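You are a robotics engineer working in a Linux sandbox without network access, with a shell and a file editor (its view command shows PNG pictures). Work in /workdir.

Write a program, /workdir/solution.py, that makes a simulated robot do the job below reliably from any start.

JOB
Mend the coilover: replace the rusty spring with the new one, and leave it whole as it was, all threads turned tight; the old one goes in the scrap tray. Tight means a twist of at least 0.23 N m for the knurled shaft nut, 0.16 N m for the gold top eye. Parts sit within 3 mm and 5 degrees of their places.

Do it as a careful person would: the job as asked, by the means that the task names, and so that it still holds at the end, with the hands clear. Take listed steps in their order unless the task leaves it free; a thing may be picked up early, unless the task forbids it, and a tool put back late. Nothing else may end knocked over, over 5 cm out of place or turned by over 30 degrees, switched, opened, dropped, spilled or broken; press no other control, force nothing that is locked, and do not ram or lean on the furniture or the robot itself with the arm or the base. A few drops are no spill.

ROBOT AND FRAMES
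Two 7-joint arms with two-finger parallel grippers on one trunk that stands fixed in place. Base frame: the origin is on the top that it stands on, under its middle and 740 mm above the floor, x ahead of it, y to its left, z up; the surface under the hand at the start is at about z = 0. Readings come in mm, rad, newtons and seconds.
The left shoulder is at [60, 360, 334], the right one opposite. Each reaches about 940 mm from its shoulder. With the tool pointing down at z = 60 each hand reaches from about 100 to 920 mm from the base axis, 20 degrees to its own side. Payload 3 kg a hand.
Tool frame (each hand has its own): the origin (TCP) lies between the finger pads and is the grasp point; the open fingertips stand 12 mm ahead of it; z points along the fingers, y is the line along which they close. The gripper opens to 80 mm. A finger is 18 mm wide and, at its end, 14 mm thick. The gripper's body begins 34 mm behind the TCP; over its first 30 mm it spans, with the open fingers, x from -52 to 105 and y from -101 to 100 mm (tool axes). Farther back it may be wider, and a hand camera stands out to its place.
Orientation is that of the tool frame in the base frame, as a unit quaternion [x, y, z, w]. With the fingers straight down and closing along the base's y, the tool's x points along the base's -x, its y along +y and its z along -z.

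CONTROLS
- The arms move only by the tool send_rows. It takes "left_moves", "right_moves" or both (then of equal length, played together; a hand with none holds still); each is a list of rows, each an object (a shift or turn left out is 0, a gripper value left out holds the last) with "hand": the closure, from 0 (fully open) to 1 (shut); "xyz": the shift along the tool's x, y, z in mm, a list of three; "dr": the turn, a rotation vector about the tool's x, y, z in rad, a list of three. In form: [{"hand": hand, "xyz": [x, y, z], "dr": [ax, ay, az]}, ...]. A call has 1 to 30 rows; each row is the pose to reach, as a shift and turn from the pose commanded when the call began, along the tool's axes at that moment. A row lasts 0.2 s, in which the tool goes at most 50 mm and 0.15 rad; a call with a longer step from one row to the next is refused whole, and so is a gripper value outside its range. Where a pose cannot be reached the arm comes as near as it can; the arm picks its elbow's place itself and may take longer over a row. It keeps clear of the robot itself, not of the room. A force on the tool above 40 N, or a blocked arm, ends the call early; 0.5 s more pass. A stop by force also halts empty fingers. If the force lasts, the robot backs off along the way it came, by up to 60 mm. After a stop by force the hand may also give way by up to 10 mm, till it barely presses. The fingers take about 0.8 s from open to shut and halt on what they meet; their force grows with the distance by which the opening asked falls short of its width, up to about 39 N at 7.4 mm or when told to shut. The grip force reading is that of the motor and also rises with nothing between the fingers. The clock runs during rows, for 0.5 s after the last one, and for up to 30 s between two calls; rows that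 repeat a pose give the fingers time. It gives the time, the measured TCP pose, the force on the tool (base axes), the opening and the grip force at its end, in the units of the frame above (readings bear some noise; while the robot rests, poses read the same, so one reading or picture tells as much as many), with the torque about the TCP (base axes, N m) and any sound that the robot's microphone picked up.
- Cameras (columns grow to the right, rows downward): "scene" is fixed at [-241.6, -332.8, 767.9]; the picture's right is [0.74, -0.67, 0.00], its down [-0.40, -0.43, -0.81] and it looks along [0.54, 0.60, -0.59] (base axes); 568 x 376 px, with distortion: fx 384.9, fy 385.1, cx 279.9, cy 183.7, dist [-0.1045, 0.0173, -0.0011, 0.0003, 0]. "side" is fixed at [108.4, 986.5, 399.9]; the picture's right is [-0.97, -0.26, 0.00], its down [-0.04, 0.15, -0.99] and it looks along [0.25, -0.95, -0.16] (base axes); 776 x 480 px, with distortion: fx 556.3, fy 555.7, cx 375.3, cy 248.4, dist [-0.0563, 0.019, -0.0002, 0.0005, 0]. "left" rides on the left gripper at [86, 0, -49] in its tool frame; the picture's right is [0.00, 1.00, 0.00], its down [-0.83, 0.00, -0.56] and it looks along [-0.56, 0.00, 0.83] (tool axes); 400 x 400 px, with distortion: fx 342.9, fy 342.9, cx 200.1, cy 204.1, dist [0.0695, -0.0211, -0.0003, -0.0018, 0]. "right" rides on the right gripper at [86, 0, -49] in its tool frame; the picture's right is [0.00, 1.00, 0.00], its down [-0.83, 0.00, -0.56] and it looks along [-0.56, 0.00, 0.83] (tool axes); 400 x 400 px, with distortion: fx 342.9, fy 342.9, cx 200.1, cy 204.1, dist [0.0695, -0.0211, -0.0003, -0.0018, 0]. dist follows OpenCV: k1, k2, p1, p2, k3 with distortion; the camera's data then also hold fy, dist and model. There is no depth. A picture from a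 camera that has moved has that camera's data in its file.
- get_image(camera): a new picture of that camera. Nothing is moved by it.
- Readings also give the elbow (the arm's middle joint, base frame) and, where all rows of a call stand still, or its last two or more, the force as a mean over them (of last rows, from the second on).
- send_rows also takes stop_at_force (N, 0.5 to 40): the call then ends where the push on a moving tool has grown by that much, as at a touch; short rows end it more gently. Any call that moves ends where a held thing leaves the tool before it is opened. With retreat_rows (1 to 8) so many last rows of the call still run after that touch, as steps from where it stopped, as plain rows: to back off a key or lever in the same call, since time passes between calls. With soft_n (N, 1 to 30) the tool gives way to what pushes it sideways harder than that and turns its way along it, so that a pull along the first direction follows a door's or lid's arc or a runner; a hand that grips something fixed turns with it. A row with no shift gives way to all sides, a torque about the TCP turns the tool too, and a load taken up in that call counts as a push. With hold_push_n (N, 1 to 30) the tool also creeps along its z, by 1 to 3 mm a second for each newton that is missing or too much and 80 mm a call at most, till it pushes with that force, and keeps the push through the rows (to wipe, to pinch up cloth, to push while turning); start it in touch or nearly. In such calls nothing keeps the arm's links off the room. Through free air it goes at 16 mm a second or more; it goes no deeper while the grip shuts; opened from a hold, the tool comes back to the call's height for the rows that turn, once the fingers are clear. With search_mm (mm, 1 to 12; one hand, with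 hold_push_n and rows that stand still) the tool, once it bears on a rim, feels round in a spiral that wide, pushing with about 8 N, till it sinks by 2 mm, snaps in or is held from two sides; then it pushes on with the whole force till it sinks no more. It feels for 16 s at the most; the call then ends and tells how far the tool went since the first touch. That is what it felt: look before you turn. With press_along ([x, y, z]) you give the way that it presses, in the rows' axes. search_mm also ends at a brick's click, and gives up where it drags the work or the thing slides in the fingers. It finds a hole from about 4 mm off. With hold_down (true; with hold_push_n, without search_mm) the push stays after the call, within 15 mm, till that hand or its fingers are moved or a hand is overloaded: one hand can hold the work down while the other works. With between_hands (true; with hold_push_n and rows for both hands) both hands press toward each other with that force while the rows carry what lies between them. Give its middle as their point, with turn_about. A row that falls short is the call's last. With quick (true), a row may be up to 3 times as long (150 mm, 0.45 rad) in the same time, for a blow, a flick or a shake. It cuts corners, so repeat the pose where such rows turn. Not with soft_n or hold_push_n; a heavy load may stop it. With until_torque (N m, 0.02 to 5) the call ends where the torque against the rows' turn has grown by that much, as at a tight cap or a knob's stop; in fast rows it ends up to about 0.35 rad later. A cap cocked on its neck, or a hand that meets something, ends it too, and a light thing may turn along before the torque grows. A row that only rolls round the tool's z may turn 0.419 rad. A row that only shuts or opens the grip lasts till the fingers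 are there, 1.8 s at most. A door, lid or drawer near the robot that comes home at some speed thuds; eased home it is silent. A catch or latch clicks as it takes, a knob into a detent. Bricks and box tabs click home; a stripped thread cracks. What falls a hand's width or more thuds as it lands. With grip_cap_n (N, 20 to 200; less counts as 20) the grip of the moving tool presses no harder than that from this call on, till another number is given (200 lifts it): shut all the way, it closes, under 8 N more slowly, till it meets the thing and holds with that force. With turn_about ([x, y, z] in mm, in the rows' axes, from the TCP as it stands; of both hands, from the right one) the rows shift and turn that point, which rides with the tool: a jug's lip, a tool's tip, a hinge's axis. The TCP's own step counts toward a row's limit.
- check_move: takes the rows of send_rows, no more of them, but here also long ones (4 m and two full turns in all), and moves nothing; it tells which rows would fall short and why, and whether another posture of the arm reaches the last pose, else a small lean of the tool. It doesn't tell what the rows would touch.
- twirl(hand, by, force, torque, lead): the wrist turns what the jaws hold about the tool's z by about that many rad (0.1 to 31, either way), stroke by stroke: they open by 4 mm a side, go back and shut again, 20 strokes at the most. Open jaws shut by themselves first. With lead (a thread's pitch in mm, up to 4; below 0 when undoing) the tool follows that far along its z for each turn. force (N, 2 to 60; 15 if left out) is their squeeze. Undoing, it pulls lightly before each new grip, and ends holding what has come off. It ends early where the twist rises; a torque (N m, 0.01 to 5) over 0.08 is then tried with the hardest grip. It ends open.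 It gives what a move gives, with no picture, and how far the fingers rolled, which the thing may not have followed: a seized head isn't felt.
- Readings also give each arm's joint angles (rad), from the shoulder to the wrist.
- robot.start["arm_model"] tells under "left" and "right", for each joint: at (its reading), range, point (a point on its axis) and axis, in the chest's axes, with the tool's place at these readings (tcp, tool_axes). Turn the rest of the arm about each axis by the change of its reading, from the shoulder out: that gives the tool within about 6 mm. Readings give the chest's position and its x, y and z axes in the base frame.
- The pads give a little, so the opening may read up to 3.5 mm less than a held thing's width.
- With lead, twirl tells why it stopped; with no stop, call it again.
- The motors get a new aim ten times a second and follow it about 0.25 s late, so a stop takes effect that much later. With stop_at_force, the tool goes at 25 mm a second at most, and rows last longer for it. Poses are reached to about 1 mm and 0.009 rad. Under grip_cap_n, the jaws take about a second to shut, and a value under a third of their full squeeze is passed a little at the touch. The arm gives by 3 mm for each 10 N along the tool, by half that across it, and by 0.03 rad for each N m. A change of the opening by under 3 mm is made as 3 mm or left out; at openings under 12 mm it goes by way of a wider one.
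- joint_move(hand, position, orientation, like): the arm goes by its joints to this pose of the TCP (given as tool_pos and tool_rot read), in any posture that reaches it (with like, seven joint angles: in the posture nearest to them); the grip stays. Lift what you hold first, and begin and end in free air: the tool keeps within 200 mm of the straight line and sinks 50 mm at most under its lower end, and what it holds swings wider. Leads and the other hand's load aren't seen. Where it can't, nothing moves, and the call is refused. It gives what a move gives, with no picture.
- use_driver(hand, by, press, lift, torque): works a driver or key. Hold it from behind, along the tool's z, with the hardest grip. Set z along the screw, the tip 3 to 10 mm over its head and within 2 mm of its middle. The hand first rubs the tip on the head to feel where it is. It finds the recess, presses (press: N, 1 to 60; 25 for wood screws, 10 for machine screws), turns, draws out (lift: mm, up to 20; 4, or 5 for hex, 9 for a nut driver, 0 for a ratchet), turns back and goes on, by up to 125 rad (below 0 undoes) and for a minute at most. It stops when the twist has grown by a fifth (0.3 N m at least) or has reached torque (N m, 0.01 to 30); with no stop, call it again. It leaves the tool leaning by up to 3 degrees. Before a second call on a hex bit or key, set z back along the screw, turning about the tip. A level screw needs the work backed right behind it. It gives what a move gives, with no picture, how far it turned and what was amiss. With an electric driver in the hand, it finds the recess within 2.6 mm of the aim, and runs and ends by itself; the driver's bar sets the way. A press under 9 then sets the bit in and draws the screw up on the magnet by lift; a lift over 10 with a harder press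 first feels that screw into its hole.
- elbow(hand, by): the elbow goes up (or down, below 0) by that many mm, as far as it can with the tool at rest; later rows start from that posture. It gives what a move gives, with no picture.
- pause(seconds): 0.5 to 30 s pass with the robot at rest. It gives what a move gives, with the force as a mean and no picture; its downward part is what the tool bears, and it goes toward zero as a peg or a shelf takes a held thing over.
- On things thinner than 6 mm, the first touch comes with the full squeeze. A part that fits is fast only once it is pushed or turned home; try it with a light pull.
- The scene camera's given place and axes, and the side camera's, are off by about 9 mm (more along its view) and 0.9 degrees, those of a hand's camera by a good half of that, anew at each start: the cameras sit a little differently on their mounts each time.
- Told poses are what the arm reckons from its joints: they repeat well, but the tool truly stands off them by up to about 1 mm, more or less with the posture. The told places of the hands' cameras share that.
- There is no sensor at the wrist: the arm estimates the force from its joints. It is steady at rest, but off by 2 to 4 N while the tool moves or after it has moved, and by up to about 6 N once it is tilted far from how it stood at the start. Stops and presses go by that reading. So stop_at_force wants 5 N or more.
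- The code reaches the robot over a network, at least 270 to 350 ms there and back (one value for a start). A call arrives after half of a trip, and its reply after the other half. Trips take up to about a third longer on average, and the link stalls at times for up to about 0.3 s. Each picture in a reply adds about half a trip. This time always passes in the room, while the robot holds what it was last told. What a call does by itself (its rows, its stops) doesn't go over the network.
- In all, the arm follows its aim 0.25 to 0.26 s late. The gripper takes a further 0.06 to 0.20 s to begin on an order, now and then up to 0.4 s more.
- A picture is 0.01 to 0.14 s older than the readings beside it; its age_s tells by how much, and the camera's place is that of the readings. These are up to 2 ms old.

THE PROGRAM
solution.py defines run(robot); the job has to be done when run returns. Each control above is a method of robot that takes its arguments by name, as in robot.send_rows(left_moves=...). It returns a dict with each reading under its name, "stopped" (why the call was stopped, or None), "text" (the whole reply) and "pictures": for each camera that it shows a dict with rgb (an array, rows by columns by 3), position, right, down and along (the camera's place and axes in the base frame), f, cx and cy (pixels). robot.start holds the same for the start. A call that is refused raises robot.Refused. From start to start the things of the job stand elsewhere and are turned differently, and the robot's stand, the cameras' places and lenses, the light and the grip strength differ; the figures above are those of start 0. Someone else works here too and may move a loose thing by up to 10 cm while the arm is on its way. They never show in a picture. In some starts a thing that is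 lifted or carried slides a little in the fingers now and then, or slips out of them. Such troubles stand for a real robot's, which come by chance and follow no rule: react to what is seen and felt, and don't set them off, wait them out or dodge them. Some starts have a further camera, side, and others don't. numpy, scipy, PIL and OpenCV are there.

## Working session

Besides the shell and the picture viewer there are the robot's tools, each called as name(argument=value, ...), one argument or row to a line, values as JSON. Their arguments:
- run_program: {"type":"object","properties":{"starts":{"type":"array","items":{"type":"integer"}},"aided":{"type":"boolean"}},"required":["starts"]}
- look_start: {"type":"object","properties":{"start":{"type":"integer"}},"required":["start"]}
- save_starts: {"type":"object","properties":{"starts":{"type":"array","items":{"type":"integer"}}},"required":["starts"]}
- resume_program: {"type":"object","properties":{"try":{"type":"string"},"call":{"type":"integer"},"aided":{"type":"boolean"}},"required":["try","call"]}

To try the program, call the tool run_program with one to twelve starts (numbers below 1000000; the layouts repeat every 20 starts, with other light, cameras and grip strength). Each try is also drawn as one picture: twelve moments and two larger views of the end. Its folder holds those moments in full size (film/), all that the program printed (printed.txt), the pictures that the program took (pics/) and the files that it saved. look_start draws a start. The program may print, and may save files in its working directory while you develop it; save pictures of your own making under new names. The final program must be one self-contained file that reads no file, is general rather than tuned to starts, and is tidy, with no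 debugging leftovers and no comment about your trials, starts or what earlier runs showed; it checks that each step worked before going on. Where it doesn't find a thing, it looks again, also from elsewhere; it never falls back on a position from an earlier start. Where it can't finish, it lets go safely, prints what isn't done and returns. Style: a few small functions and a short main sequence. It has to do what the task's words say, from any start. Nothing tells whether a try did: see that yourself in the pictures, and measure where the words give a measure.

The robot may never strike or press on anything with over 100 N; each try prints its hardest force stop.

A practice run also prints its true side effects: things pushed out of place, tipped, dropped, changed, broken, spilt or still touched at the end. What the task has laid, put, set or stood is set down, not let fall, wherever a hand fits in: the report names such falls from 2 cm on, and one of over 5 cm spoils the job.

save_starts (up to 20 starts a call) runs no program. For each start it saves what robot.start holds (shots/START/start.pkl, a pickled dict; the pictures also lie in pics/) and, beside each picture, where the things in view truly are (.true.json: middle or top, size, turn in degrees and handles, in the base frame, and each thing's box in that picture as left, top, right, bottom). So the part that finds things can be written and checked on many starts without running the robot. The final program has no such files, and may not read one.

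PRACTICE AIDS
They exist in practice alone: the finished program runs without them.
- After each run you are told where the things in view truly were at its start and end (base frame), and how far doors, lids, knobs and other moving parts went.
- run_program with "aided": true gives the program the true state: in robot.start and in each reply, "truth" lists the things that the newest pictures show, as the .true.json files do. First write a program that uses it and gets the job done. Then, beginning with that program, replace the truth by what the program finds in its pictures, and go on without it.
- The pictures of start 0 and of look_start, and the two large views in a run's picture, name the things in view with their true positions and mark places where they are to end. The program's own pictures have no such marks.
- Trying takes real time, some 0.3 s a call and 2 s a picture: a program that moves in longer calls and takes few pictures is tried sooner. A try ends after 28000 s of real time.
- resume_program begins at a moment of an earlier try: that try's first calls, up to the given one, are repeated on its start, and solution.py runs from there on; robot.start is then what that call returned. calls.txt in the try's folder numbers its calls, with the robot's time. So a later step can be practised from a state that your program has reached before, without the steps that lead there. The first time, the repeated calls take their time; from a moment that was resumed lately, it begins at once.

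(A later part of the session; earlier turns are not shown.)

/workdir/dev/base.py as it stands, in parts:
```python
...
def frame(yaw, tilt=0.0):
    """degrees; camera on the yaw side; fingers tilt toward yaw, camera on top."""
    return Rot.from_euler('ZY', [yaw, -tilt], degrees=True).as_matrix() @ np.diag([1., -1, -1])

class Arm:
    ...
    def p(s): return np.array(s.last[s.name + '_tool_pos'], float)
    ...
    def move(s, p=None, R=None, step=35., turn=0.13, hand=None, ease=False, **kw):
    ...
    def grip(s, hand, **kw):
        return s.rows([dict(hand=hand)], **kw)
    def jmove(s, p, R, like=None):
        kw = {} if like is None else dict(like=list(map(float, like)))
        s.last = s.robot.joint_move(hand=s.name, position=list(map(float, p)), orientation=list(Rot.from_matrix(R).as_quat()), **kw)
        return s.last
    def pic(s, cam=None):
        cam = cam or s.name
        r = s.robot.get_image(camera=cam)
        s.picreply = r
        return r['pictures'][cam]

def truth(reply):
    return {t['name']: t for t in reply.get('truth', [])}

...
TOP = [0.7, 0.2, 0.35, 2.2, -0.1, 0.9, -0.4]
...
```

run_program(
  starts=[2,4,5,8,11,12,13,17],
  aided=true,
)

```text
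start 2: the program ran to its end; ended at 65 s after 36 calls; force stops 0; side effects: none; picture: runs/009_start2/film.png
truly, at the start (base frame, mm): new spring middle [406.0, 276.0, 13.0], turned 46.0 degrees; red spring coupler middle [368.0, -30.0, 80.0], turned -90.0 degrees; yellow main spring middle [368.0, -30.0, 124.0], turned -90.0 degrees; white spring seat middle [368.0, -30.0, 166.0], turned -90.0 degrees; bronze thrust washer middle [368.0, -30.0, 176.0], turned -90.0 degrees; black top perch middle [368.0, -30.0, 186.0], turned -90.0 degrees; knurled shaft nut middle [368.0, -30.0, 197.0], turned -90.0 degrees; gold top eye middle [368.0, -30.0, 223.0], turned -90.0 degrees; rusty spring middle [368.0, -30.0, 63.0], turned -90.0 degrees; scrap top [388.0, -234.0, 4.0], turned -95.0 degrees; leaflet middle [624.0, 108.0, 133.0], turned -85.0 degrees
truly, at the end (base frame, mm): new spring middle [436.0, 360.0, 13.0], turned 42.0 degrees; red spring coupler middle [368.0, -30.0, 80.0], turned -90.0 degrees; yellow main spring middle [368.0, -30.0, 124.0], turned -90.0 degrees; white spring seat middle [368.0, -30.0, 166.0], turned -90.0 degrees; bronze thrust washer middle [368.0, -30.0, 176.0], turned -90.0 degrees; black top perch middle [368.0, -30.0, 186.0], turned -90.0 degrees; knurled shaft nut middle [368.0, -30.0, 197.0], turned -90.0 degrees; gold top eye middle [368.0, -30.0, 223.0], turned -90.0 degrees; rusty spring middle [368.0, -30.0, 63.0], turned -90.0 degrees; scrap top [388.0, -234.0, 4.0], turned -95.0 degrees; leaflet middle [624.0, 108.0, 133.0], turned -85.0 degrees
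start 0.0 p [ 473.3 -275.9  513.7] w 79.9 (array([ -67.3,  551.9, -500.7]), 0)  []
over 6.5 p [407.4 275.2 330.8] w 79.9 (array([  -1.4,    0.8, -317.8]), 0)  []
  at [406. 276.  13.]
 near 9.2 p [405.8 277.4 120.7] w 72.0 (array([   0.2,   -1.4, -107.7]), 0)  []
 grip 13.0 p [406.  275.6  19.4] w 0.0 (array([30. , 84.4, -6.4]), 0)  []
 up 15.7 p [404.9 276.4 321. ] w 0.0 (array([  31.1,   83.6, -308. ]), 0)  []
 out 17.5 p [386.1 125.2 319.7] w 0.0 (array([  49.9,  234.8, -306.7]), 0)  []
 back 19.3 p [405.4 276.8 319.3] w 0.0 (array([  30.6,   83.2, -306.3]), 0)  []
  at [436. 360.  13.]
 near 24.3 p [435.1 355.7 122.2] w 72.0 (array([   0.9,    4.3, -109.2]), 0)  []
 grip 27.4 p [434.7 355.1  96.4] w 0.0 (array([  1.3,   4.9, -83.4]), 0)  []
 up 28.8 p [433.8 354.9 170.5] w 0.0 (array([   2.2,    5.1, -157.5]), 0)  []
 out 31.2 p [416.3 209.4 319.9] w 0.0 (array([  19.7,  150.6, -306.9]), 0)  []
 back 32.9 p [431.3 326.5 320.5] w 0.0 (array([   4.7,   33.5, -307.5]), 0)  []
  at [436. 360.  13.]
 near 37.9 p [433.9 355.  145.8] w 72.0 (array([   2.1,    5. , -132.8]), 0)  []
 grip 41.0 p [434.3 355.4 101.4] w 0.0 (array([  1.7,   4.6, -88.4]), 0)  []
 up 42.4 p [433.9 355.5 174.1] w 0.0 (array([   2.1,    4.5, -161.1]), 0)  []
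 out 44.9 p [416.  209.5 319.3] w 0.0 (array([  20. ,  150.5, -306.3]), 0)  []
 back 46.9 p [431.4 326.1 319.2] w 0.0 (array([   4.6,   33.9, -306.2]), 0)  []
  at [436. 360.  13.]
 near 51.9 p [433.7 355.9 140.1] w 72.0 (array([   2.3,    4.1, -127.1]), 0)  []
 grip 54.9 p [433.6 355.2  97.8] w 0.0 (array([  2.4,   4.8, -84.8]), 0)  []
 up 56.4 p [434.  355.3 160.8] w 0.0 (array([   2. ,    4.7, -147.8]), 0)  []
 out 58.9 p [414.8 209.6 319.5] w 0.0 (array([  21.2,  150.4, -306.5]), 0)  []
 back 60.7 p [431.6 327.  320.8] w 0.0 (array([   4.4,   33. , -307.8]), 0)  []
{'scrap': [388.0, -234.0, 4.0]} [388.0, -234.0, 4.0]

start 4: the program ran to its end; ended at 80 s after 40 calls; force stops 0; side effects: none; picture: runs/009_start4/film.png
truly, at the start (base frame, mm): new spring middle [360.0, 290.0, 13.0], turned -143.0 degrees; red spring coupler middle [368.0, 70.0, 80.0], turned -90.0 degrees; yellow main spring middle [368.0, 70.0, 124.0], turned -90.0 degrees; white spring seat middle [368.0, 70.0, 166.0], turned -90.0 degrees; bronze thrust washer middle [368.0, 70.0, 176.0], turned -90.0 degrees; black top perch middle [368.0, 70.0, 186.0], turned -90.0 degrees; knurled shaft nut middle [368.0, 70.0, 197.0], turned -90.0 degrees; gold top eye middle [368.0, 70.0, 223.0], turned -90.0 degrees; rusty spring middle [368.0, 70.0, 63.0], turned -90.0 degrees; scrap top [469.0, -258.0, 4.0], turned -65.0 degrees; leaflet middle [575.0, 350.0, 133.0], turned -103.0 degrees
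truly, at the end (base frame, mm): new spring middle [361.0, 290.0, 13.0], turned -141.0 degrees; red spring coupler middle [368.0, 70.0, 80.0], turned -90.0 degrees; yellow main spring middle [368.0, 70.0, 124.0], turned -90.0 degrees; white spring seat middle [368.0, 70.0, 166.0], turned -90.0 degrees; bronze thrust washer middle [368.0, 70.0, 176.0], turned -90.0 degrees; black top perch middle [368.0, 70.0, 186.0], turned -90.0 degrees; knurled shaft nut middle [368.0, 70.0, 197.0], turned -90.0 degrees; gold top eye middle [368.0, 70.0, 223.0], turned -90.0 degrees; rusty spring middle [368.0, 70.0, 63.0], turned -90.0 degrees; leaflet middle [575.0, 350.0, 133.0], turned -103.0 degrees
start 0.0 p [476.9 -86.  499.8] w 80.1 (array([-116.9,  376. , -486.8]), 0)  []
over 6.2 p [349.8 221.4 342.4] w 80.1 (array([  10.2,   68.6, -329.4]), 0)  []
  at [360. 290.  13.]
 near 9.1 p [360.3 290.4 119.9] w 72.0 (array([  -0.3,   -0.4, -106.9]), 0)  []
 grip 12.7 p [359.5 290.3  19.9] w 51.9 (array([ 1.5, -0.3, -6.9]), 0)  []
 up 15.4 p [359.8 288.4 320.6] w 51.9 (array([ 1.2, -0.4, -6.6]), 0)  []
 out 17.3 p [340.3 139.7 319.6] w 51.9 (array([ 0.7, -0.7, -6.6]), 0)  []
 back 19.1 p [359.2 291.7 318.2] w 51.9 (array([ 0.8, -0.7, -6.2]), 0)  []
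 down 22.1 p [359.6 289.1  21.4] w 51.9 (array([ 1.4, -1.1, -6.4]), 0)  []
  at [360. 287.  13.]
 near 26.9 p [360.4 287.6 120.1] w 72.0 (array([  -0.4,   -0.6, -107.1]), 0)  []
 grip 30.9 p [360.1 286.9  20.1] w 51.9 (array([ 0.9,  0.1, -7.1]), 0)  []
 up 33.6 p [360.  288.2 319.4] w 51.9 (array([ 1. , -0.2, -6.4]), 1)  []
 out 35.6 p [340.7 136.8 320.7] w 51.9 (array([ 0.3,  0.2, -6.7]), 0)  []
 back 37.5 p [359.4 287.4 320.5] w 51.9 (array([ 0.6, -0.4, -6.5]), 0)  []
 down 40.2 p [359.6 288.5  21. ] w 51.9 (array([ 1.4, -0.5, -7. ]), 0)  []
  at [360. 288.  13.]
 near 44.9 p [360.4 288.4 120.6] w 72.0 (array([  -0.4,   -0.4, -107.6]), 0)  []
 grip 48.8 p [359.5 287.9  20. ] w 51.9 (array([ 1.5,  0.1, -7. ]), 0)  []
 up 51.5 p [360.5 287.2 320.6] w 51.9 (array([ 1.5, -0.2, -6.6]), 0)  []
 out 53.4 p [340.  137.5 319. ] w 51.9 (array([ 1. ,  0.5, -7. ]), 1)  []
 back 55.3 p [360.6 288.3 320.6] w 51.9 (array([ 0.4,  0.7, -6.6]), 0)  []
 down 58.1 p [359.8 289.3  20.8] w 51.9 (array([ 1.2, -0.3, -6.8]), 0)  []
  at [361. 289.  13.]
 near 62.9 p [361.2 289.4 120.4] w 72.0 (array([  -0.2,   -0.4, -107.4]), 0)  []
 grip 66.9 p [361.5 288.4  19.7] w 51.9 (array([ 1.5,  0.6, -6.7]), 0)  []
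 up 69.6 p [360.1 289.2 319.6] w 51.9 (array([ 0.9, -0.2, -6.6]), 0)  []
 out 71.5 p [341.7 138.8 320.4] w 51.9 (array([ 0.3,  0.2, -6.4]), 0)  []
 back 73.4 p [359.4 290.  319.7] w 51.9 (array([ 0.6,  0. , -6.7]), 0)  []
 down 76.1 p [360.  289.8  22.5] w 51.9 (array([ 1. ,  0.2, -6.5]), 0)  []
{} [469.0, -258.0, 4.0]

start 5: the program ran to its end; ended at 76 s after 39 calls; force stops 0; side effects: none; picture: runs/009_start5/film.png
truly, at the start (base frame, mm): new spring middle [329.0, 255.0, 13.0], turned -34.0 degrees; red spring coupler middle [368.0, 120.0, 80.0], turned -90.0 degrees; yellow main spring middle [368.0, 120.0, 124.0], turned -90.0 degrees; white spring seat middle [368.0, 120.0, 166.0], turned -90.0 degrees; bronze thrust washer middle [368.0, 120.0, 176.0], turned -90.0 degrees; black top perch middle [368.0, 120.0, 186.0], turned -90.0 degrees; knurled shaft nut middle [368.0, 120.0, 197.0], turned -90.0 degrees; gold top eye middle [368.0, 120.0, 223.0], turned -90.0 degrees; rusty spring middle [368.0, 120.0, 63.0], turned -90.0 degrees; scrap top [438.0, -118.0, 4.0], turned -54.0 degrees; leaflet middle [546.0, 400.0, 133.0], turned -90.0 degrees
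truly, at the end (base frame, mm): new spring middle [326.0, 253.0, 13.0], turned -36.0 degrees; red spring coupler middle [368.0, 120.0, 80.0], turned -90.0 degrees; yellow main spring middle [368.0, 120.0, 124.0], turned -90.0 degrees; white spring seat middle [368.0, 120.0, 166.0], turned -90.0 degrees; bronze thrust washer middle [368.0, 120.0, 176.0], turned -90.0 degrees; black top perch middle [368.0, 120.0, 186.0], turned -90.0 degrees; knurled shaft nut middle [368.0, 120.0, 197.0], turned -90.0 degrees; gold top eye middle [368.0, 120.0, 223.0], turned -90.0 degrees; rusty spring middle [368.0, 120.0, 63.0], turned -90.0 degrees; scrap top [438.0, -118.0, 4.0], turned -54.0 degrees; leaflet middle [546.0, 400.0, 133.0], turned -90.0 degrees; scrap tray middle [438.0, -118.0, 14.0], turned -54.0 degrees
start 0.0 p [475.9 -95.2 524.3] w 80.2 (array([-146.9,  350.2, -511.3]), 0)  []
over 6.4 p [328.9 254.7 329.2] w 80.2 (array([   0.1,    0.3, -316.2]), 0)  []
  at [329. 255.  13.]
 near 9.0 p [329.1 255.4 120.3] w 71.8 (array([  -0.1,   -0.4, -107.3]), 0)  []
 grip 13.0 p [328.4 254.2  20. ] w 52.1 (array([-0.4,  0.8, -7. ]), 0)  []
 up 15.7 p [329.2 253.6 320.2] w 52.1 (array([-0.2,  1.4, -7.2]), 0)  []
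 out 17.7 p [309.3 104.9 319.8] w 52.1 (array([-0.3,  1.1, -6.8]), 1)  []
 back 19.6 p [328.5 255.8 318.6] w 52.1 (array([-0.5,  1.2, -6.6]), 0)  []
 down 22.2 p [329.1 255.1  21.8] w 52.1 (array([-0.1,  0.9, -6.8]), 0)  []
  at [330. 257.  13.]
 near 26.8 p [330.1 257.2 120.1] w 71.8 (array([  -0.1,   -0.2, -107.1]), 0)  []
 grip 30.6 p [329.6 257.5  19.8] w 52.1 (array([-0.6, -0.5, -6.8]), 0)  []
 up 33.2 p [331.  256.1 320.5] w 52.1 (array([ 0. , -1.1, -6.5]), 0)  []
 out 35.0 p [310.  106.5 319.5] w 52.1 (array([ 0. , -0.5, -6.5]), 0)  []
 back 37.0 p [329.8 257.7 320. ] w 52.1 (array([ 0.2, -0.7, -7. ]), 0)  []
 down 39.6 p [328.7 256.2  21.1] w 52.1 (array([-0.7, -1.2, -7.1]), 0)  []
  at [328. 255.  13.]
 near 44.1 p [327.9 254.6 119.7] w 71.8 (array([   0.1,    0.4, -106.7]), 0)  []
 grip 48.0 p [327.4 255.7  20.3] w 52.1 (array([-0.4, -0.7, -7.3]), 0)  []
 up 49.5 p [327.8 254.2 133.3] w 0.0 (array([  -2.8,   -2.2, -120.3]), 0) stopped in row 4 (right hand): the held thing left the tool; the comma []
 out 52.0 p [307.6 104.8 319.5] w 0.0 (array([  17.4,  147.2, -306.5]), 0)  []
 back 53.8 p [328.5 255.9 319.9] w 0.0 (array([  -3.5,   -3.9, -306.9]), 0)  []
  at [325. 252.  13.]
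 near 59.1 p [324.9 252.5 120.1] w 71.8 (array([   0.1,   -0.5, -107.1]), 0)  []
 grip 63.1 p [325.4 251.4  19.4] w 52.1 (array([-0.4,  0.6, -6.4]), 0)  []
 up 65.9 p [324.3 252.  320.2] w 52.1 (array([-0.3,  0. , -6.2]), 0)  []
 out 67.7 p [304.8 102.4 320.2] w 52.1 (array([ 0.2,  0.6, -6.2]), 0)  []
 back 69.5 p [325.8 252.4 319. ] w 52.1 (array([ 0.2,  0.6, -7. ]), 0)  []
 down 72.2 p [325.1 252.7  21.6] w 52.1 (array([-0.1,  0.3, -6.6]), 0)  []
{'scrap': [438.0, -118.0, 4.0], 'scrap tray': [438.0, -118.0, 14.0]} [438.0, -118.0, 4.0]

start 8: the program ran to its end; ended at 69 s after 36 calls; force stops 6, the hardest at 56 N; side effects: none; picture: runs/009_start8/film.png
truly, at the start (base frame, mm): new spring middle [284.0, 224.0, 13.0], turned 17.0 degrees; red spring coupler middle [318.0, 120.0, 80.0], turned -90.0 degrees; yellow main spring middle [318.0, 120.0, 124.0], turned -90.0 degrees; white spring seat middle [318.0, 120.0, 166.0], turned -90.0 degrees; bronze thrust washer middle [318.0, 120.0, 176.0], turned -90.0 degrees; black top perch middle [318.0, 120.0, 186.0], turned -90.0 degrees; knurled shaft nut middle [318.0, 120.0, 197.0], turned -90.0 degrees; gold top eye middle [318.0, 120.0, 223.0], turned -90.0 degrees; rusty spring middle [318.0, 120.0, 63.0], turned -90.0 degrees; scrap top [514.0, -128.0, 4.0], turned -92.0 degrees; leaflet middle [507.0, 319.0, 133.0], turned -98.0 degrees
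truly, at the end (base frame, mm): new spring middle [284.0, 224.0, 13.0], turned 17.0 degrees; red spring coupler middle [318.0, 120.0, 80.0], turned -91.0 degrees; yellow main spring middle [318.0, 120.0, 124.0], turned -91.0 degrees; white spring seat middle [318.0, 120.0, 166.0], turned -91.0 degrees; bronze thrust washer middle [318.0, 120.0, 176.0], turned -92.0 degrees; black top perch middle [318.0, 120.0, 186.0], turned -92.0 degrees; knurled shaft nut middle [318.0, 120.0, 197.0], turned -90.0 degrees; gold top eye middle [318.0, 120.0, 223.0], turned -90.0 degrees; rusty spring middle [318.0, 120.0, 63.0], turned -90.0 degrees; leaflet middle [507.0, 319.0, 133.0], turned -98.0 degrees; scrap tray middle [514.0, -128.0, 14.0], turned -92.0 degrees
start 0.0 p [408.5 -34.4 487.3] w 80.1 (array([-124.5,  258.4, -474.3]), 0)  []
over 7.0 p [284.2 223.2 328.4] w 80.1 (array([  -0.2,    0.8, -315.4]), 0)  []
  at [284. 224.  13.]
 near 9.8 p [284.4 224.2 137.9] w 72.0 (array([  -0.4,   -0.2, -124.9]), 0) stopped in row 6 (right hand): the force on the tool passed its limit  []
 grip 12.8 p [286.7 223.2 133.7] w 0.0 (array([  -2.7,    0.8, -120.7]), 0)  []
 up 15.7 p [283.3 223.7 318.3] w 0.0 (array([   0.7,    0.3, -305.3]), 0)  []
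 out 17.8 p [264.8  73.5 321.1] w 0.0 (array([  19.2,  150.5, -308.1]), 0)  []
 back 19.7 p [283.8 224.7 320. ] w 0.0 (array([   0.2,   -0.7, -307. ]), 0)  []
  at [284. 224.  13.]
 near 24.6 p [284.  223.3 138.9] w 71.8 (array([   0. ,    0.7, -125.9]), 0) stopped in row 1 (right hand): the force on the tool passed its limit  []
 grip 27.8 p [285.8 222.3 135.1] w 0.0 (array([  -1.8,    1.7, -122.1]), 0)  []
 up 30.1 p [283.9 222.7 319.4] w 0.0 (array([   0.1,    1.3, -306.4]), 0)  []
 out 32.0 p [264.4  74.1 319.7] w 0.0 (array([  19.6,  149.9, -306.7]), 0)  []
 back 33.9 p [283.1 224.6 319.6] w 0.0 (array([   0.9,   -0.6, -306.6]), 0)  []
  at [284. 224.  13.]
 near 39.3 p [285.5 222.8 133. ] w 71.8 (array([  -1.5,    1.2, -120. ]), 0)  []
 grip 42.3 p [285.9 223.1 132.3] w 0.0 (array([  -1.9,    0.9, -119.3]), 0)  []
 up 44.4 p [284.9 224.7 320.9] w 0.0 (array([  -0.9,   -0.7, -307.9]), 0)  []
 out 46.3 p [264.9  72.9 319.6] w 0.0 (array([  19.1,  151.1, -306.6]), 0)  []
 back 49.0 p [284.3 224.4 320.2] w 0.0 (array([  -0.3,   -0.4, -307.2]), 0)  []
  at [284. 224.  13.]
 near 54.2 p [286.  222.5 133.5] w 71.8 (array([  -2. ,    1.5, -120.5]), 0)  []
 grip 57.1 p [286.9 222.3 132.7] w 0.0 (array([  -2.9,    1.7, -119.7]), 0)  []
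 up 59.9 p [283.2 222.9 319. ] w 0.0 (array([   0.8,    1.1, -306. ]), 0)  []
 out 62.0 p [263.5  73.3 319.2] w 0.0 (array([  20.5,  150.7, -306.2]), 0)  []
 back 64.7 p [284.5 225.3 321.3] w 0.0 (array([  -0.5,   -1.3, -308.3]), 0)  []
{'scrap tray': [514.0, -128.0, 14.0]} [514.0, -128.0, 4.0]

start 11: the program ran to its end; ended at 79 s after 40 calls; force stops 0; side effects: none; picture: runs/009_start11/film.png
truly, at the start (base frame, mm): new spring middle [282.0, 338.0, 13.0], turned -160.0 degrees; red spring coupler middle [368.0, 120.0, 80.0], turned -90.0 degrees; yellow main spring middle [368.0, 120.0, 124.0], turned -90.0 degrees; white spring seat middle [368.0, 120.0, 166.0], turned -90.0 degrees; bronze thrust washer middle [368.0, 120.0, 176.0], turned -90.0 degrees; black top perch middle [368.0, 120.0, 186.0], turned -90.0 degrees; knurled shaft nut middle [368.0, 120.0, 197.0], turned -90.0 degrees; gold top eye middle [368.0, 120.0, 223.0], turned -90.0 degrees; rusty spring middle [368.0, 120.0, 63.0], turned -90.0 degrees; scrap top [363.0, -121.0, 4.0], turned -114.0 degrees; leaflet middle [554.0, 213.0, 133.0], turned -81.0 degrees
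truly, at the end (base frame, mm): new spring middle [284.0, 336.0, 13.0], turned -162.0 degrees; red spring coupler middle [368.0, 120.0, 80.0], turned -90.0 degrees; yellow main spring middle [368.0, 120.0, 124.0], turned -90.0 degrees; white spring seat middle [368.0, 120.0, 166.0], turned -90.0 degrees; bronze thrust washer middle [368.0, 120.0, 176.0], turned -90.0 degrees; black top perch middle [368.0, 120.0, 186.0], turned -90.0 degrees; knurled shaft nut middle [368.0, 120.0, 197.0], turned -90.0 degrees; gold top eye middle [368.0, 120.0, 223.0], turned -90.0 degrees; rusty spring middle [368.0, 120.0, 63.0], turned -90.0 degrees; scrap top [363.0, -121.0, 4.0], turned -114.0 degrees; leaflet middle [554.0, 213.0, 133.0], turned -81.0 degrees
start 0.0 p [ 663.  -106.6  433.5] w 80.0 (array([-381. ,  444.6, -420.5]), 0)  []
over 6.5 p [288.2 237.  347.6] w 80.0 (array([  -6.2,  101. , -334.6]), 0)  []
  at [282. 338.  13.]
 near 9.5 p [280.5 338.4 119.8] w 72.0 (array([   1.5,   -0.4, -106.8]), 0)  []
 grip 13.2 p [281.9 337.6  19.9] w 50.0 (array([ 0.1,  0.4, -6.9]), 0)  []
 up 15.9 p [282.6 336.4 319.9] w 50.0 (array([ 0.4,  0.6, -6.9]), 0)  []
 out 17.9 p [261.7 188.3 319.3] w 50.0 (array([ 0.3, -0.3, -7.3]), 0)  []
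 back 19.7 p [280.9 339.  320.6] w 50.0 (array([ 0.1,  0. , -6.6]), 0)  []
 down 22.4 p [282.8 337.5  21.4] w 49.8 (array([ 0.2,  0.5, -6.4]), 0)  []
  at [283. 337.  13.]
 near 27.0 p [283.3 337.5 119.3] w 71.8 (array([  -0.3,   -0.5, -106.3]), 0)  []
 grip 30.8 p [283.1 336.6  20.3] w 49.8 (array([-0.1,  0.4, -7.3]), 0)  []
 up 33.4 p [282.5 336.  320.1] w 49.8 (array([ 0.5,  1. , -7.1]), 0)  []
 out 35.5 p [264.3 186.6 319. ] w 49.8 (array([-0.3,  0.4, -7. ]), 1)  []
 back 37.3 p [282.6 337.5 320.5] w 49.8 (array([ 0.4,  0.5, -7.5]), 0)  []
 down 39.9 p [282.3 337.2  21.1] w 49.5 (array([ 0.7,  0.8, -7.1]), 0)  []
  at [283. 337.  13.]
 near 44.4 p [282.7 336.8 120.8] w 71.5 (array([   0.3,    0.2, -107.8]), 0)  []
 grip 48.4 p [282.3 337.2  19.3] w 49.5 (array([-0.3, -0.2, -6.3]), 0)  []
 up 51.0 p [284.7 337.4 320.2] w 49.5 (array([ 0.3, -0.4, -6.2]), 0)  []
 out 53.0 p [263.6 187.  319.7] w 49.5 (array([ 0.4,  0. , -6.7]), 0)  []
 back 54.9 p [282.6 337.7 321.1] w 49.5 (array([ 0.4,  0.3, -6.1]), 0)  []
 down 57.5 p [282.9 336.8  21.5] w 49.5 (array([ 0.1,  0.2, -6.5]), 0)  []
  at [283. 337.  13.]
 near 62.1 p [284.  336.6 120.4] w 72.0 (array([  -1. ,    0.4, -107.4]), 0)  []
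 grip 66.1 p [283.2 337.4  20. ] w 49.5 (array([-0.2, -0.4, -7. ]), 0)  []
 up 68.8 p [281.6 337.2 319.6] w 49.5 (array([-0.6, -1.2, -6.6]), 0)  []
 out 70.6 p [263.6 186.3 319.8] w 49.5 (array([ 0.4, -1.3, -6.8]), 0)  []
 back 72.5 p [281.7 338.3 320. ] w 49.5 (array([ 0.3, -1.3, -7. ]), 0)  []
 down 75.1 p [283.5 337.3  22.1] w 49.5 (array([ 0.5, -1.3, -7.1]), 0)  []
{'scrap': [363.0, -121.0, 4.0]} [363.0, -121.0, 4.0]

start 12: the program ran to its end; ended at 77 s after 40 calls; force stops 0; side effects: none; picture: runs/009_start12/film.png
truly, at the start (base frame, mm): new spring middle [246.0, 149.0, 13.0], turned 56.0 degrees; red spring coupler middle [318.0, 20.0, 80.0], turned -90.0 degrees; yellow main spring middle [318.0, 20.0, 124.0], turned -90.0 degrees; white spring seat middle [318.0, 20.0, 166.0], turned -90.0 degrees; bronze thrust washer middle [318.0, 20.0, 176.0], turned -90.0 degrees; black top perch middle [318.0, 20.0, 186.0], turned -90.0 degrees; knurled shaft nut middle [318.0, 20.0, 197.0], turned -90.0 degrees; gold top eye middle [318.0, 20.0, 223.0], turned -90.0 degrees; rusty spring middle [318.0, 20.0, 63.0], turned -90.0 degrees; scrap top [283.0, -164.0, 4.0], turned -90.0 degrees; leaflet middle [546.0, 268.0, 133.0], turned -92.0 degrees
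truly, at the end (base frame, mm): new spring middle [245.0, 145.0, 13.0], turned 54.0 degrees; red spring coupler middle [318.0, 20.0, 80.0], turned -90.0 degrees; yellow main spring middle [318.0, 20.0, 124.0], turned -90.0 degrees; white spring seat middle [318.0, 20.0, 166.0], turned -90.0 degrees; bronze thrust washer middle [318.0, 20.0, 176.0], turned -90.0 degrees; black top perch middle [318.0, 20.0, 186.0], turned -90.0 degrees; knurled shaft nut middle [318.0, 20.0, 197.0], turned -90.0 degrees; gold top eye middle [318.0, 20.0, 223.0], turned -90.0 degrees; rusty spring middle [318.0, 20.0, 63.0], turned -90.0 degrees; scrap top [283.0, -164.0, 4.0], turned -90.0 degrees; leaflet middle [546.0, 268.0, 133.0], turned -92.0 degrees; scrap tray middle [283.0, -164.0, 14.0], turned -90.0 degrees
start 0.0 p [ 621.3 -245.9  418.5] w 80.1 (array([-375.3,  394.9, -405.5]), 0)  []
over 5.7 p [245.3 149.2 330.5] w 80.1 (array([   0.7,   -0.2, -317.5]), 0)  []
  at [246. 149.  13.]
 near 8.3 p [246.1 149.5 119.6] w 71.9 (array([  -0.1,   -0.5, -106.6]), 0)  []
 grip 12.0 p [246.4 149.2  19.9] w 49.7 (array([-0.4, -0.2, -6.9]), 0)  []
 up 14.7 p [246.5 148.4 320.3] w 49.7 (array([ 0.5,  0.6, -6.3]), 0)  []
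 out 16.6 p [226.4  -0.9 320.2] w 49.5 (array([ 0.6, -0.1, -6.2]), 0)  []
 back 18.5 p [245.8 149.5 320. ] w 49.5 (array([ 0.2,  0.5, -6. ]), 0)  []
 down 21.1 p [246.7 148.   20.6] w 49.5 (array([-0.7,  0. , -6.6]), 0)  []
  at [246. 148.  13.]
 near 25.6 p [246.3 148.4 119.2] w 71.5 (array([  -0.3,   -0.4, -106.2]), 0)  []
 grip 29.3 p [246.5 147.8  20.2] w 49.5 (array([-0.5,  0.2, -7.2]), 0)  []
 up 31.9 p [245.6 147.9 320.6] w 49.5 (array([ 0.4,  0.1, -6.6]), 0)  []
 out 33.7 p [225.1  -2.4 318.8] w 49.5 (array([-0.1,  0.4, -5.8]), 0)  []
 back 35.5 p [247.5 149.  319.8] w 49.5 (array([ 0.5,  0. , -6.8]), 0)  []
 down 38.1 p [245.2 146.2  21.1] w 49.5 (array([-0.2, -0.2, -7.1]), 0)  []
  at [244. 147.  13.]
 near 42.8 p [243.9 146.4 119.4] w 71.9 (array([   0.1,    0.6, -106.4]), 0)  []
 grip 46.5 p [243.4 147.6  19.9] w 49.5 (array([-0.4, -0.6, -6.9]), 0)  []
 up 49.2 p [245.8 146.9 320.7] w 49.5 (array([ 0.2, -0.9, -6.7]), 0)  []
 out 51.0 p [224.1  -4.2 319. ] w 49.5 (array([-0.1, -0.8, -6. ]), 0)  []
 back 52.9 p [244.1 147.9 320.5] w 49.5 (array([-0.1, -0.9, -6.5]), 0)  []
 down 55.5 p [242.9 146.4  21.1] w 49.5 (array([ 0.1, -1.4, -7.1]), 0)  []
  at [244. 146.  13.]
 near 60.0 p [243.7 147.  119.6] w 71.9 (array([   0.3,   -1. , -106.6]), 0)  []
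 grip 63.7 p [244.3 145.4  20.2] w 49.5 (array([-0.3,  0.6, -7.2]), 0)  []
 up 66.3 p [245.1 145.8 320.4] w 49.5 (array([-0.1,  0.2, -7.4]), 0)  []
 out 68.2 p [224.5  -3.9 319.3] w 49.5 (array([-0.5, -0.1, -6.3]), 0)  []
 back 70.0 p [244.6 146.5 321. ] w 49.5 (array([ 0.4,  0.5, -7. ]), 0)  []
 down 72.9 p [243.7 144.4  20.2] w 49.5 (array([-0.7,  0.6, -7.2]), 0)  []
{'scrap': [283.0, -164.0, 4.0], 'scrap tray': [283.0, -164.0, 14.0]} [283.0, -164.0, 4.0]

start 13: the program ran to its end; ended at 66 s after 36 calls; force stops 8, the hardest at 59 N; side effects: none; picture: runs/009_start13/film.png
truly, at the start (base frame, mm): new spring middle [343.0, 136.0, 13.0], turned -154.0 degrees; red spring coupler middle [368.0, 20.0, 80.0], turned -90.0 degrees; yellow main spring middle [368.0, 20.0, 124.0], turned -90.0 degrees; white spring seat middle [368.0, 20.0, 166.0], turned -90.0 degrees; bronze thrust washer middle [368.0, 20.0, 176.0], turned -90.0 degrees; black top perch middle [368.0, 20.0, 186.0], turned -90.0 degrees; knurled shaft nut middle [368.0, 20.0, 197.0], turned -90.0 degrees; gold top eye middle [368.0, 20.0, 223.0], turned -90.0 degrees; rusty spring middle [368.0, 20.0, 63.0], turned -90.0 degrees; scrap top [393.0, -186.0, 4.0], turned -90.0 degrees; leaflet middle [581.0, 182.0, 133.0], turned -88.0 degrees
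truly, at the end (base frame, mm): new spring middle [343.0, 136.0, 13.0], turned -154.0 degrees; red spring coupler middle [368.0, 20.0, 80.0], turned -90.0 degrees; yellow main spring middle [368.0, 20.0, 124.0], turned -90.0 degrees; white spring seat middle [368.0, 20.0, 166.0], turned -90.0 degrees; bronze thrust washer middle [368.0, 20.0, 176.0], turned -90.0 degrees; black top perch middle [368.0, 20.0, 186.0], turned -90.0 degrees; knurled shaft nut middle [368.0, 20.0, 197.0], turned -90.0 degrees; gold top eye middle [368.0, 20.0, 223.0], turned -90.0 degrees; rusty spring middle [368.0, 20.0, 63.0], turned -90.0 degrees; scrap top [393.0, -186.0, 4.0], turned -90.0 degrees; leaflet middle [581.0, 182.0, 133.0], turned -88.0 degrees; scrap tray middle [393.0, -186.0, 14.0], turned -90.0 degrees
start 0.0 p [ 509.5 -240.2  506.7] w 79.9 (array([-166.5,  376.2, -493.7]), 0)  []
over 5.8 p [341.7 136.8 330.7] w 79.9 (array([   1.3,   -0.8, -317.7]), 0)  []
  at [343. 136.  13.]
 near 8.9 p [342.9 135.6 138. ] w 71.9 (array([   0.1,    0.4, -125. ]), 0) stopped in row 7 (right hand): the force on the tool passed its limit  []
 grip 12.2 p [345.  134.  133.2] w 0.0 (array([  -2. ,    2. , -120.2]), 0)  []
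 up 14.3 p [344.7 135.2 319.5] w 0.0 (array([  -1.7,    0.8, -306.5]), 0)  []
 out 16.2 p [323.2 -14.  320. ] w 0.0 (array([  19.8,  150. , -307. ]), 0)  []
 back 18.1 p [342.4 136.6 318.6] w 0.0 (array([   0.6,   -0.6, -305.6]), 0)  []
  at [343. 136.  13.]
 near 23.2 p [343.1 136.4 138.2] w 79.9 (array([  -0.1,   -0.4, -125.2]), 0) stopped in row 1 (right hand): the force on the tool passed its limit  []
 grip 26.6 p [345.  135.2 134.3] w 0.0 (array([  -2. ,    0.8, -121.3]), 0)  []
 up 28.7 p [343.2 135.5 319.6] w 0.0 (array([  -0.2,    0.5, -306.6]), 0)  []
 out 30.7 p [323.7 -13.8 319.4] w 0.0 (array([  19.3,  149.8, -306.4]), 0)  []
 back 32.8 p [343.6 136.3 320.3] w 0.0 (array([  -0.6,   -0.3, -307.3]), 0)  []
  at [343. 136.  13.]
 near 37.8 p [343.7 135.3 138.8] w 71.6 (array([  -0.7,    0.7, -125.8]), 0) stopped in row 1 (right hand): the force on the tool passed its limit  []
 grip 41.0 p [345.7 134.3 134.3] w 0.0 (array([  -2.7,    1.7, -121.3]), 0)  []
 up 43.2 p [342.4 134.9 319.9] w 0.0 (array([   0.6,    1.1, -306.9]), 0)  []
 out 45.1 p [322.2 -14.  320.1] w 0.0 (array([  20.8,  150. , -307.1]), 0)  []
 back 47.1 p [344.  136.5 319.2] w 0.0 (array([  -1. ,   -0.5, -306.2]), 0)  []
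  at [343. 136.  13.]
 near 51.9 p [342.  135.7 137.6] w 71.9 (array([   1. ,    0.3, -124.6]), 0) stopped in row 1 (right hand): the force on the tool passed its limit  []
 grip 55.0 p [344.7 134.9 132.5] w 0.0 (array([  -1.7,    1.1, -119.5]), 0)  []
 up 57.1 p [342.2 134.  320.1] w 0.0 (array([   0.8,    2. , -307.1]), 0)  []
 out 59.2 p [323.2 -14.2 319.5] w 0.0 (array([  19.8,  150.2, -306.5]), 0)  []
 back 61.2 p [344.2 136.6 319.6] w 0.0 (array([  -1.2,   -0.6, -306.6]), 0)  []
{'scrap': [393.0, -186.0, 4.0], 'scrap tray': [393.0, -186.0, 14.0]} [393.0, -186.0, 4.0]

start 17: the program ran to its end; ended at 76 s after 39 calls; force stops 0; side effects: none; picture: runs/009_start17/film.png
truly, at the start (base frame, mm): new spring middle [330.0, 176.0, 13.0], turned -46.0 degrees; red spring coupler middle [368.0, 70.0, 80.0], turned -90.0 degrees; yellow main spring middle [368.0, 70.0, 124.0], turned -90.0 degrees; white spring seat middle [368.0, 70.0, 166.0], turned -90.0 degrees; bronze thrust washer middle [368.0, 70.0, 176.0], turned -90.0 degrees; black top perch middle [368.0, 70.0, 186.0], turned -90.0 degrees; knurled shaft nut middle [368.0, 70.0, 197.0], turned -90.0 degrees; gold top eye middle [368.0, 70.0, 223.0], turned -90.0 degrees; rusty spring middle [368.0, 70.0, 63.0], turned -90.0 degrees; scrap top [449.0, -212.0, 4.0], turned -72.0 degrees; leaflet middle [533.0, 245.0, 133.0], turned -83.0 degrees
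truly, at the end (base frame, mm): new spring middle [362.0, 225.0, 13.0], turned -43.0 degrees; red spring coupler middle [368.0, 70.0, 80.0], turned -90.0 degrees; yellow main spring middle [369.0, 70.0, 124.0], turned -90.0 degrees; white spring seat middle [368.0, 70.0, 166.0], turned -90.0 degrees; bronze thrust washer middle [368.0, 70.0, 176.0], turned -90.0 degrees; black top perch middle [368.0, 70.0, 186.0], turned -90.0 degrees; knurled shaft nut middle [368.0, 70.0, 197.0], turned -90.0 degrees; gold top eye middle [368.0, 70.0, 223.0], turned -90.0 degrees; rusty spring middle [368.0, 70.0, 63.0], turned -90.0 degrees; scrap top [449.0, -212.0, 4.0], turned -72.0 degrees; leaflet middle [533.0, 245.0, 133.0], turned -83.0 degrees
start 0.0 p [ 621.2 -196.   503.5] w 79.9 (array([-291.2,  372. , -490.5]), 0)  []
over 6.1 p [329.9 176.4 329.7] w 79.9 (array([   0.1,   -0.4, -316.7]), 0)  []
  at [330. 176.  13.]
 near 8.6 p [330.2 175.6 119.6] w 72.0 (array([  -0.2,    0.4, -106.6]), 0)  []
 grip 12.2 p [330.4 177.8  56.6] w 0.0 (array([ 34.6,  49.2, -43.6]), 0)  []
 up 14.7 p [330.7 175.4 320.5] w 0.0 (array([  34.3,   51.6, -307.5]), 0)  []
 out 16.5 p [309.8  25.5 319.3] w 0.0 (array([  55.2,  201.5, -306.3]), 0)  []
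 back 18.4 p [330.1 177.4 319.7] w 0.0 (array([  34.9,   49.6, -306.7]), 0)  []
  at [365. 227.  13.]
 near 23.4 p [365.1 227.  120.7] w 72.0 (array([  -0.1,    0. , -107.7]), 0)  []
 grip 27.3 p [365.1 227.1  20. ] w 51.5 (array([-0.1, -0.1, -7. ]), 0)  []
 up 30.0 p [364.6 226.3 320.4] w 51.5 (array([ 0.4,  0.7, -7.4]), 0)  []
 out 32.0 p [344.9  76.8 319.2] w 51.5 (array([ 0.1,  0.2, -7.2]), 0)  []
 back 33.8 p [365.1 227.5 319.7] w 51.5 (array([-0.1,  0.5, -6.7]), 0)  []
 down 36.6 p [363.4 226.6  21. ] w 51.5 (array([-0.4,  0.4, -7. ]), 0)  []
  at [364. 227.  13.]
 near 41.1 p [364.4 227.3 120. ] w 72.0 (array([  -0.4,   -0.3, -107. ]), 0)  []
 grip 45.1 p [364.4 227.3  19.5] w 51.5 (array([-0.4, -0.3, -6.5]), 0)  []
 up 47.7 p [364.6 225.8 320. ] w 51.5 (array([ 0.4,  0.2, -6. ]), 1)  []
 out 49.6 p [343.6  77.1 321. ] w 51.5 (array([ 0.4, -0.1, -6. ]), 0)  []
 back 51.4 p [364.8 227.8 319.2] w 51.5 (array([ 0.2, -0.8, -6.2]), 0)  []
 down 54.0 p [363.8 226.8  21.5] w 51.5 (array([ 0.2,  0.2, -6.5]), 0)  []
  at [363. 226.  13.]
 near 58.7 p [363.2 226.2 119.3] w 71.5 (array([  -0.2,   -0.2, -106.3]), 0)  []
 grip 62.5 p [363.3 225.7  19.8] w 51.7 (array([-0.3,  0.3, -6.8]), 0)  []
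 up 65.1 p [361.6 225.3 320. ] w 51.7 (array([ 0.4,  0.7, -7. ]), 0)  []
 out 67.1 p [342.8  76.5 319.8] w 51.7 (array([ 0.2,  0.5, -6.8]), 0)  []
 back 69.0 p [363.3 226.6 319.9] w 51.7 (array([ 0.7,  0.4, -6.9]), 0)  []
 down 71.6 p [363.  225.6  21.5] w 51.7 (array([ 0. ,  0.4, -6.5]), 0)  []
{'scrap': [449.0, -212.0, 4.0]} [449.0, -212.0, 4.0]
```

```bash
cd /workdir
cat >> dev/base.py <<'EOF'
sys.stdout = open('log.txt', 'w', buffering=1) if 'runs' in os.getcwd() else sys.stdout
EOF
cat > dev/e9.py <<'EOF'
def run(robot):
    A = Arm(robot, 'right'); L = Arm(robot, 'left')
    def sp(): return truth(A.last).get('new spring')
    def log(tag):
        s = sp()
        print(tag, A.last['clock'], 'z', A.p[2], 'w', A.w, s and (np.array(s['centre']) - A.p, s['tilt']), (A.last['stopped'] or '')[:70], A.last.get('sound', ''))
    T0 = truth(robot.start)
    if 'new spring' not in T0: return
    home = np.array(T0['new spring']['centre']); c0 = np.array(T0['gold top eye']['centre'])
    away = np.degrees(np.arctan2(*(home - c0)[1::-1]))
    R = frame(away)
    L.move([450, 560, 480])
    A.jmove(np.r_[home[:2], 330], R, TOP); A.pic(); log('over')
    for k in range(7):
        c = np.array(sp()['centre']); print('lift', k, c)
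        A.move(np.r_[c[:2], 45], R, hand=0.1); c2 = np.array(sp()['centre'])
        if np.abs(c2 - c).max() > 4: print('MOVED', c2 - c); c = c2; A.move(np.r_[c[:2], 45], R)
        if A.last['stopped'] or np.abs(A.p[:2] - c[:2]).max() > 5 or sp()['tilt'] > 10: print('give up'); return
        A.move(np.r_[c[:2], 20], R, step=20); A.grip(1); log(' grip')
        if A.w < 30: A.grip(0); continue
        for z in (35, 50, 70, 100, 150, 250):
            A.move(np.r_[c[:2], z], R); log('   up')
            if A.w < 30: print('SLIPPED'); break
        if A.w > 30:
            A.move(np.r_[c[:2], 21], R); log(' down')
        A.grip(0.1)
EOF
cat dev/base.py dev/e9.py > solution.py
```

```text
(no output)
```

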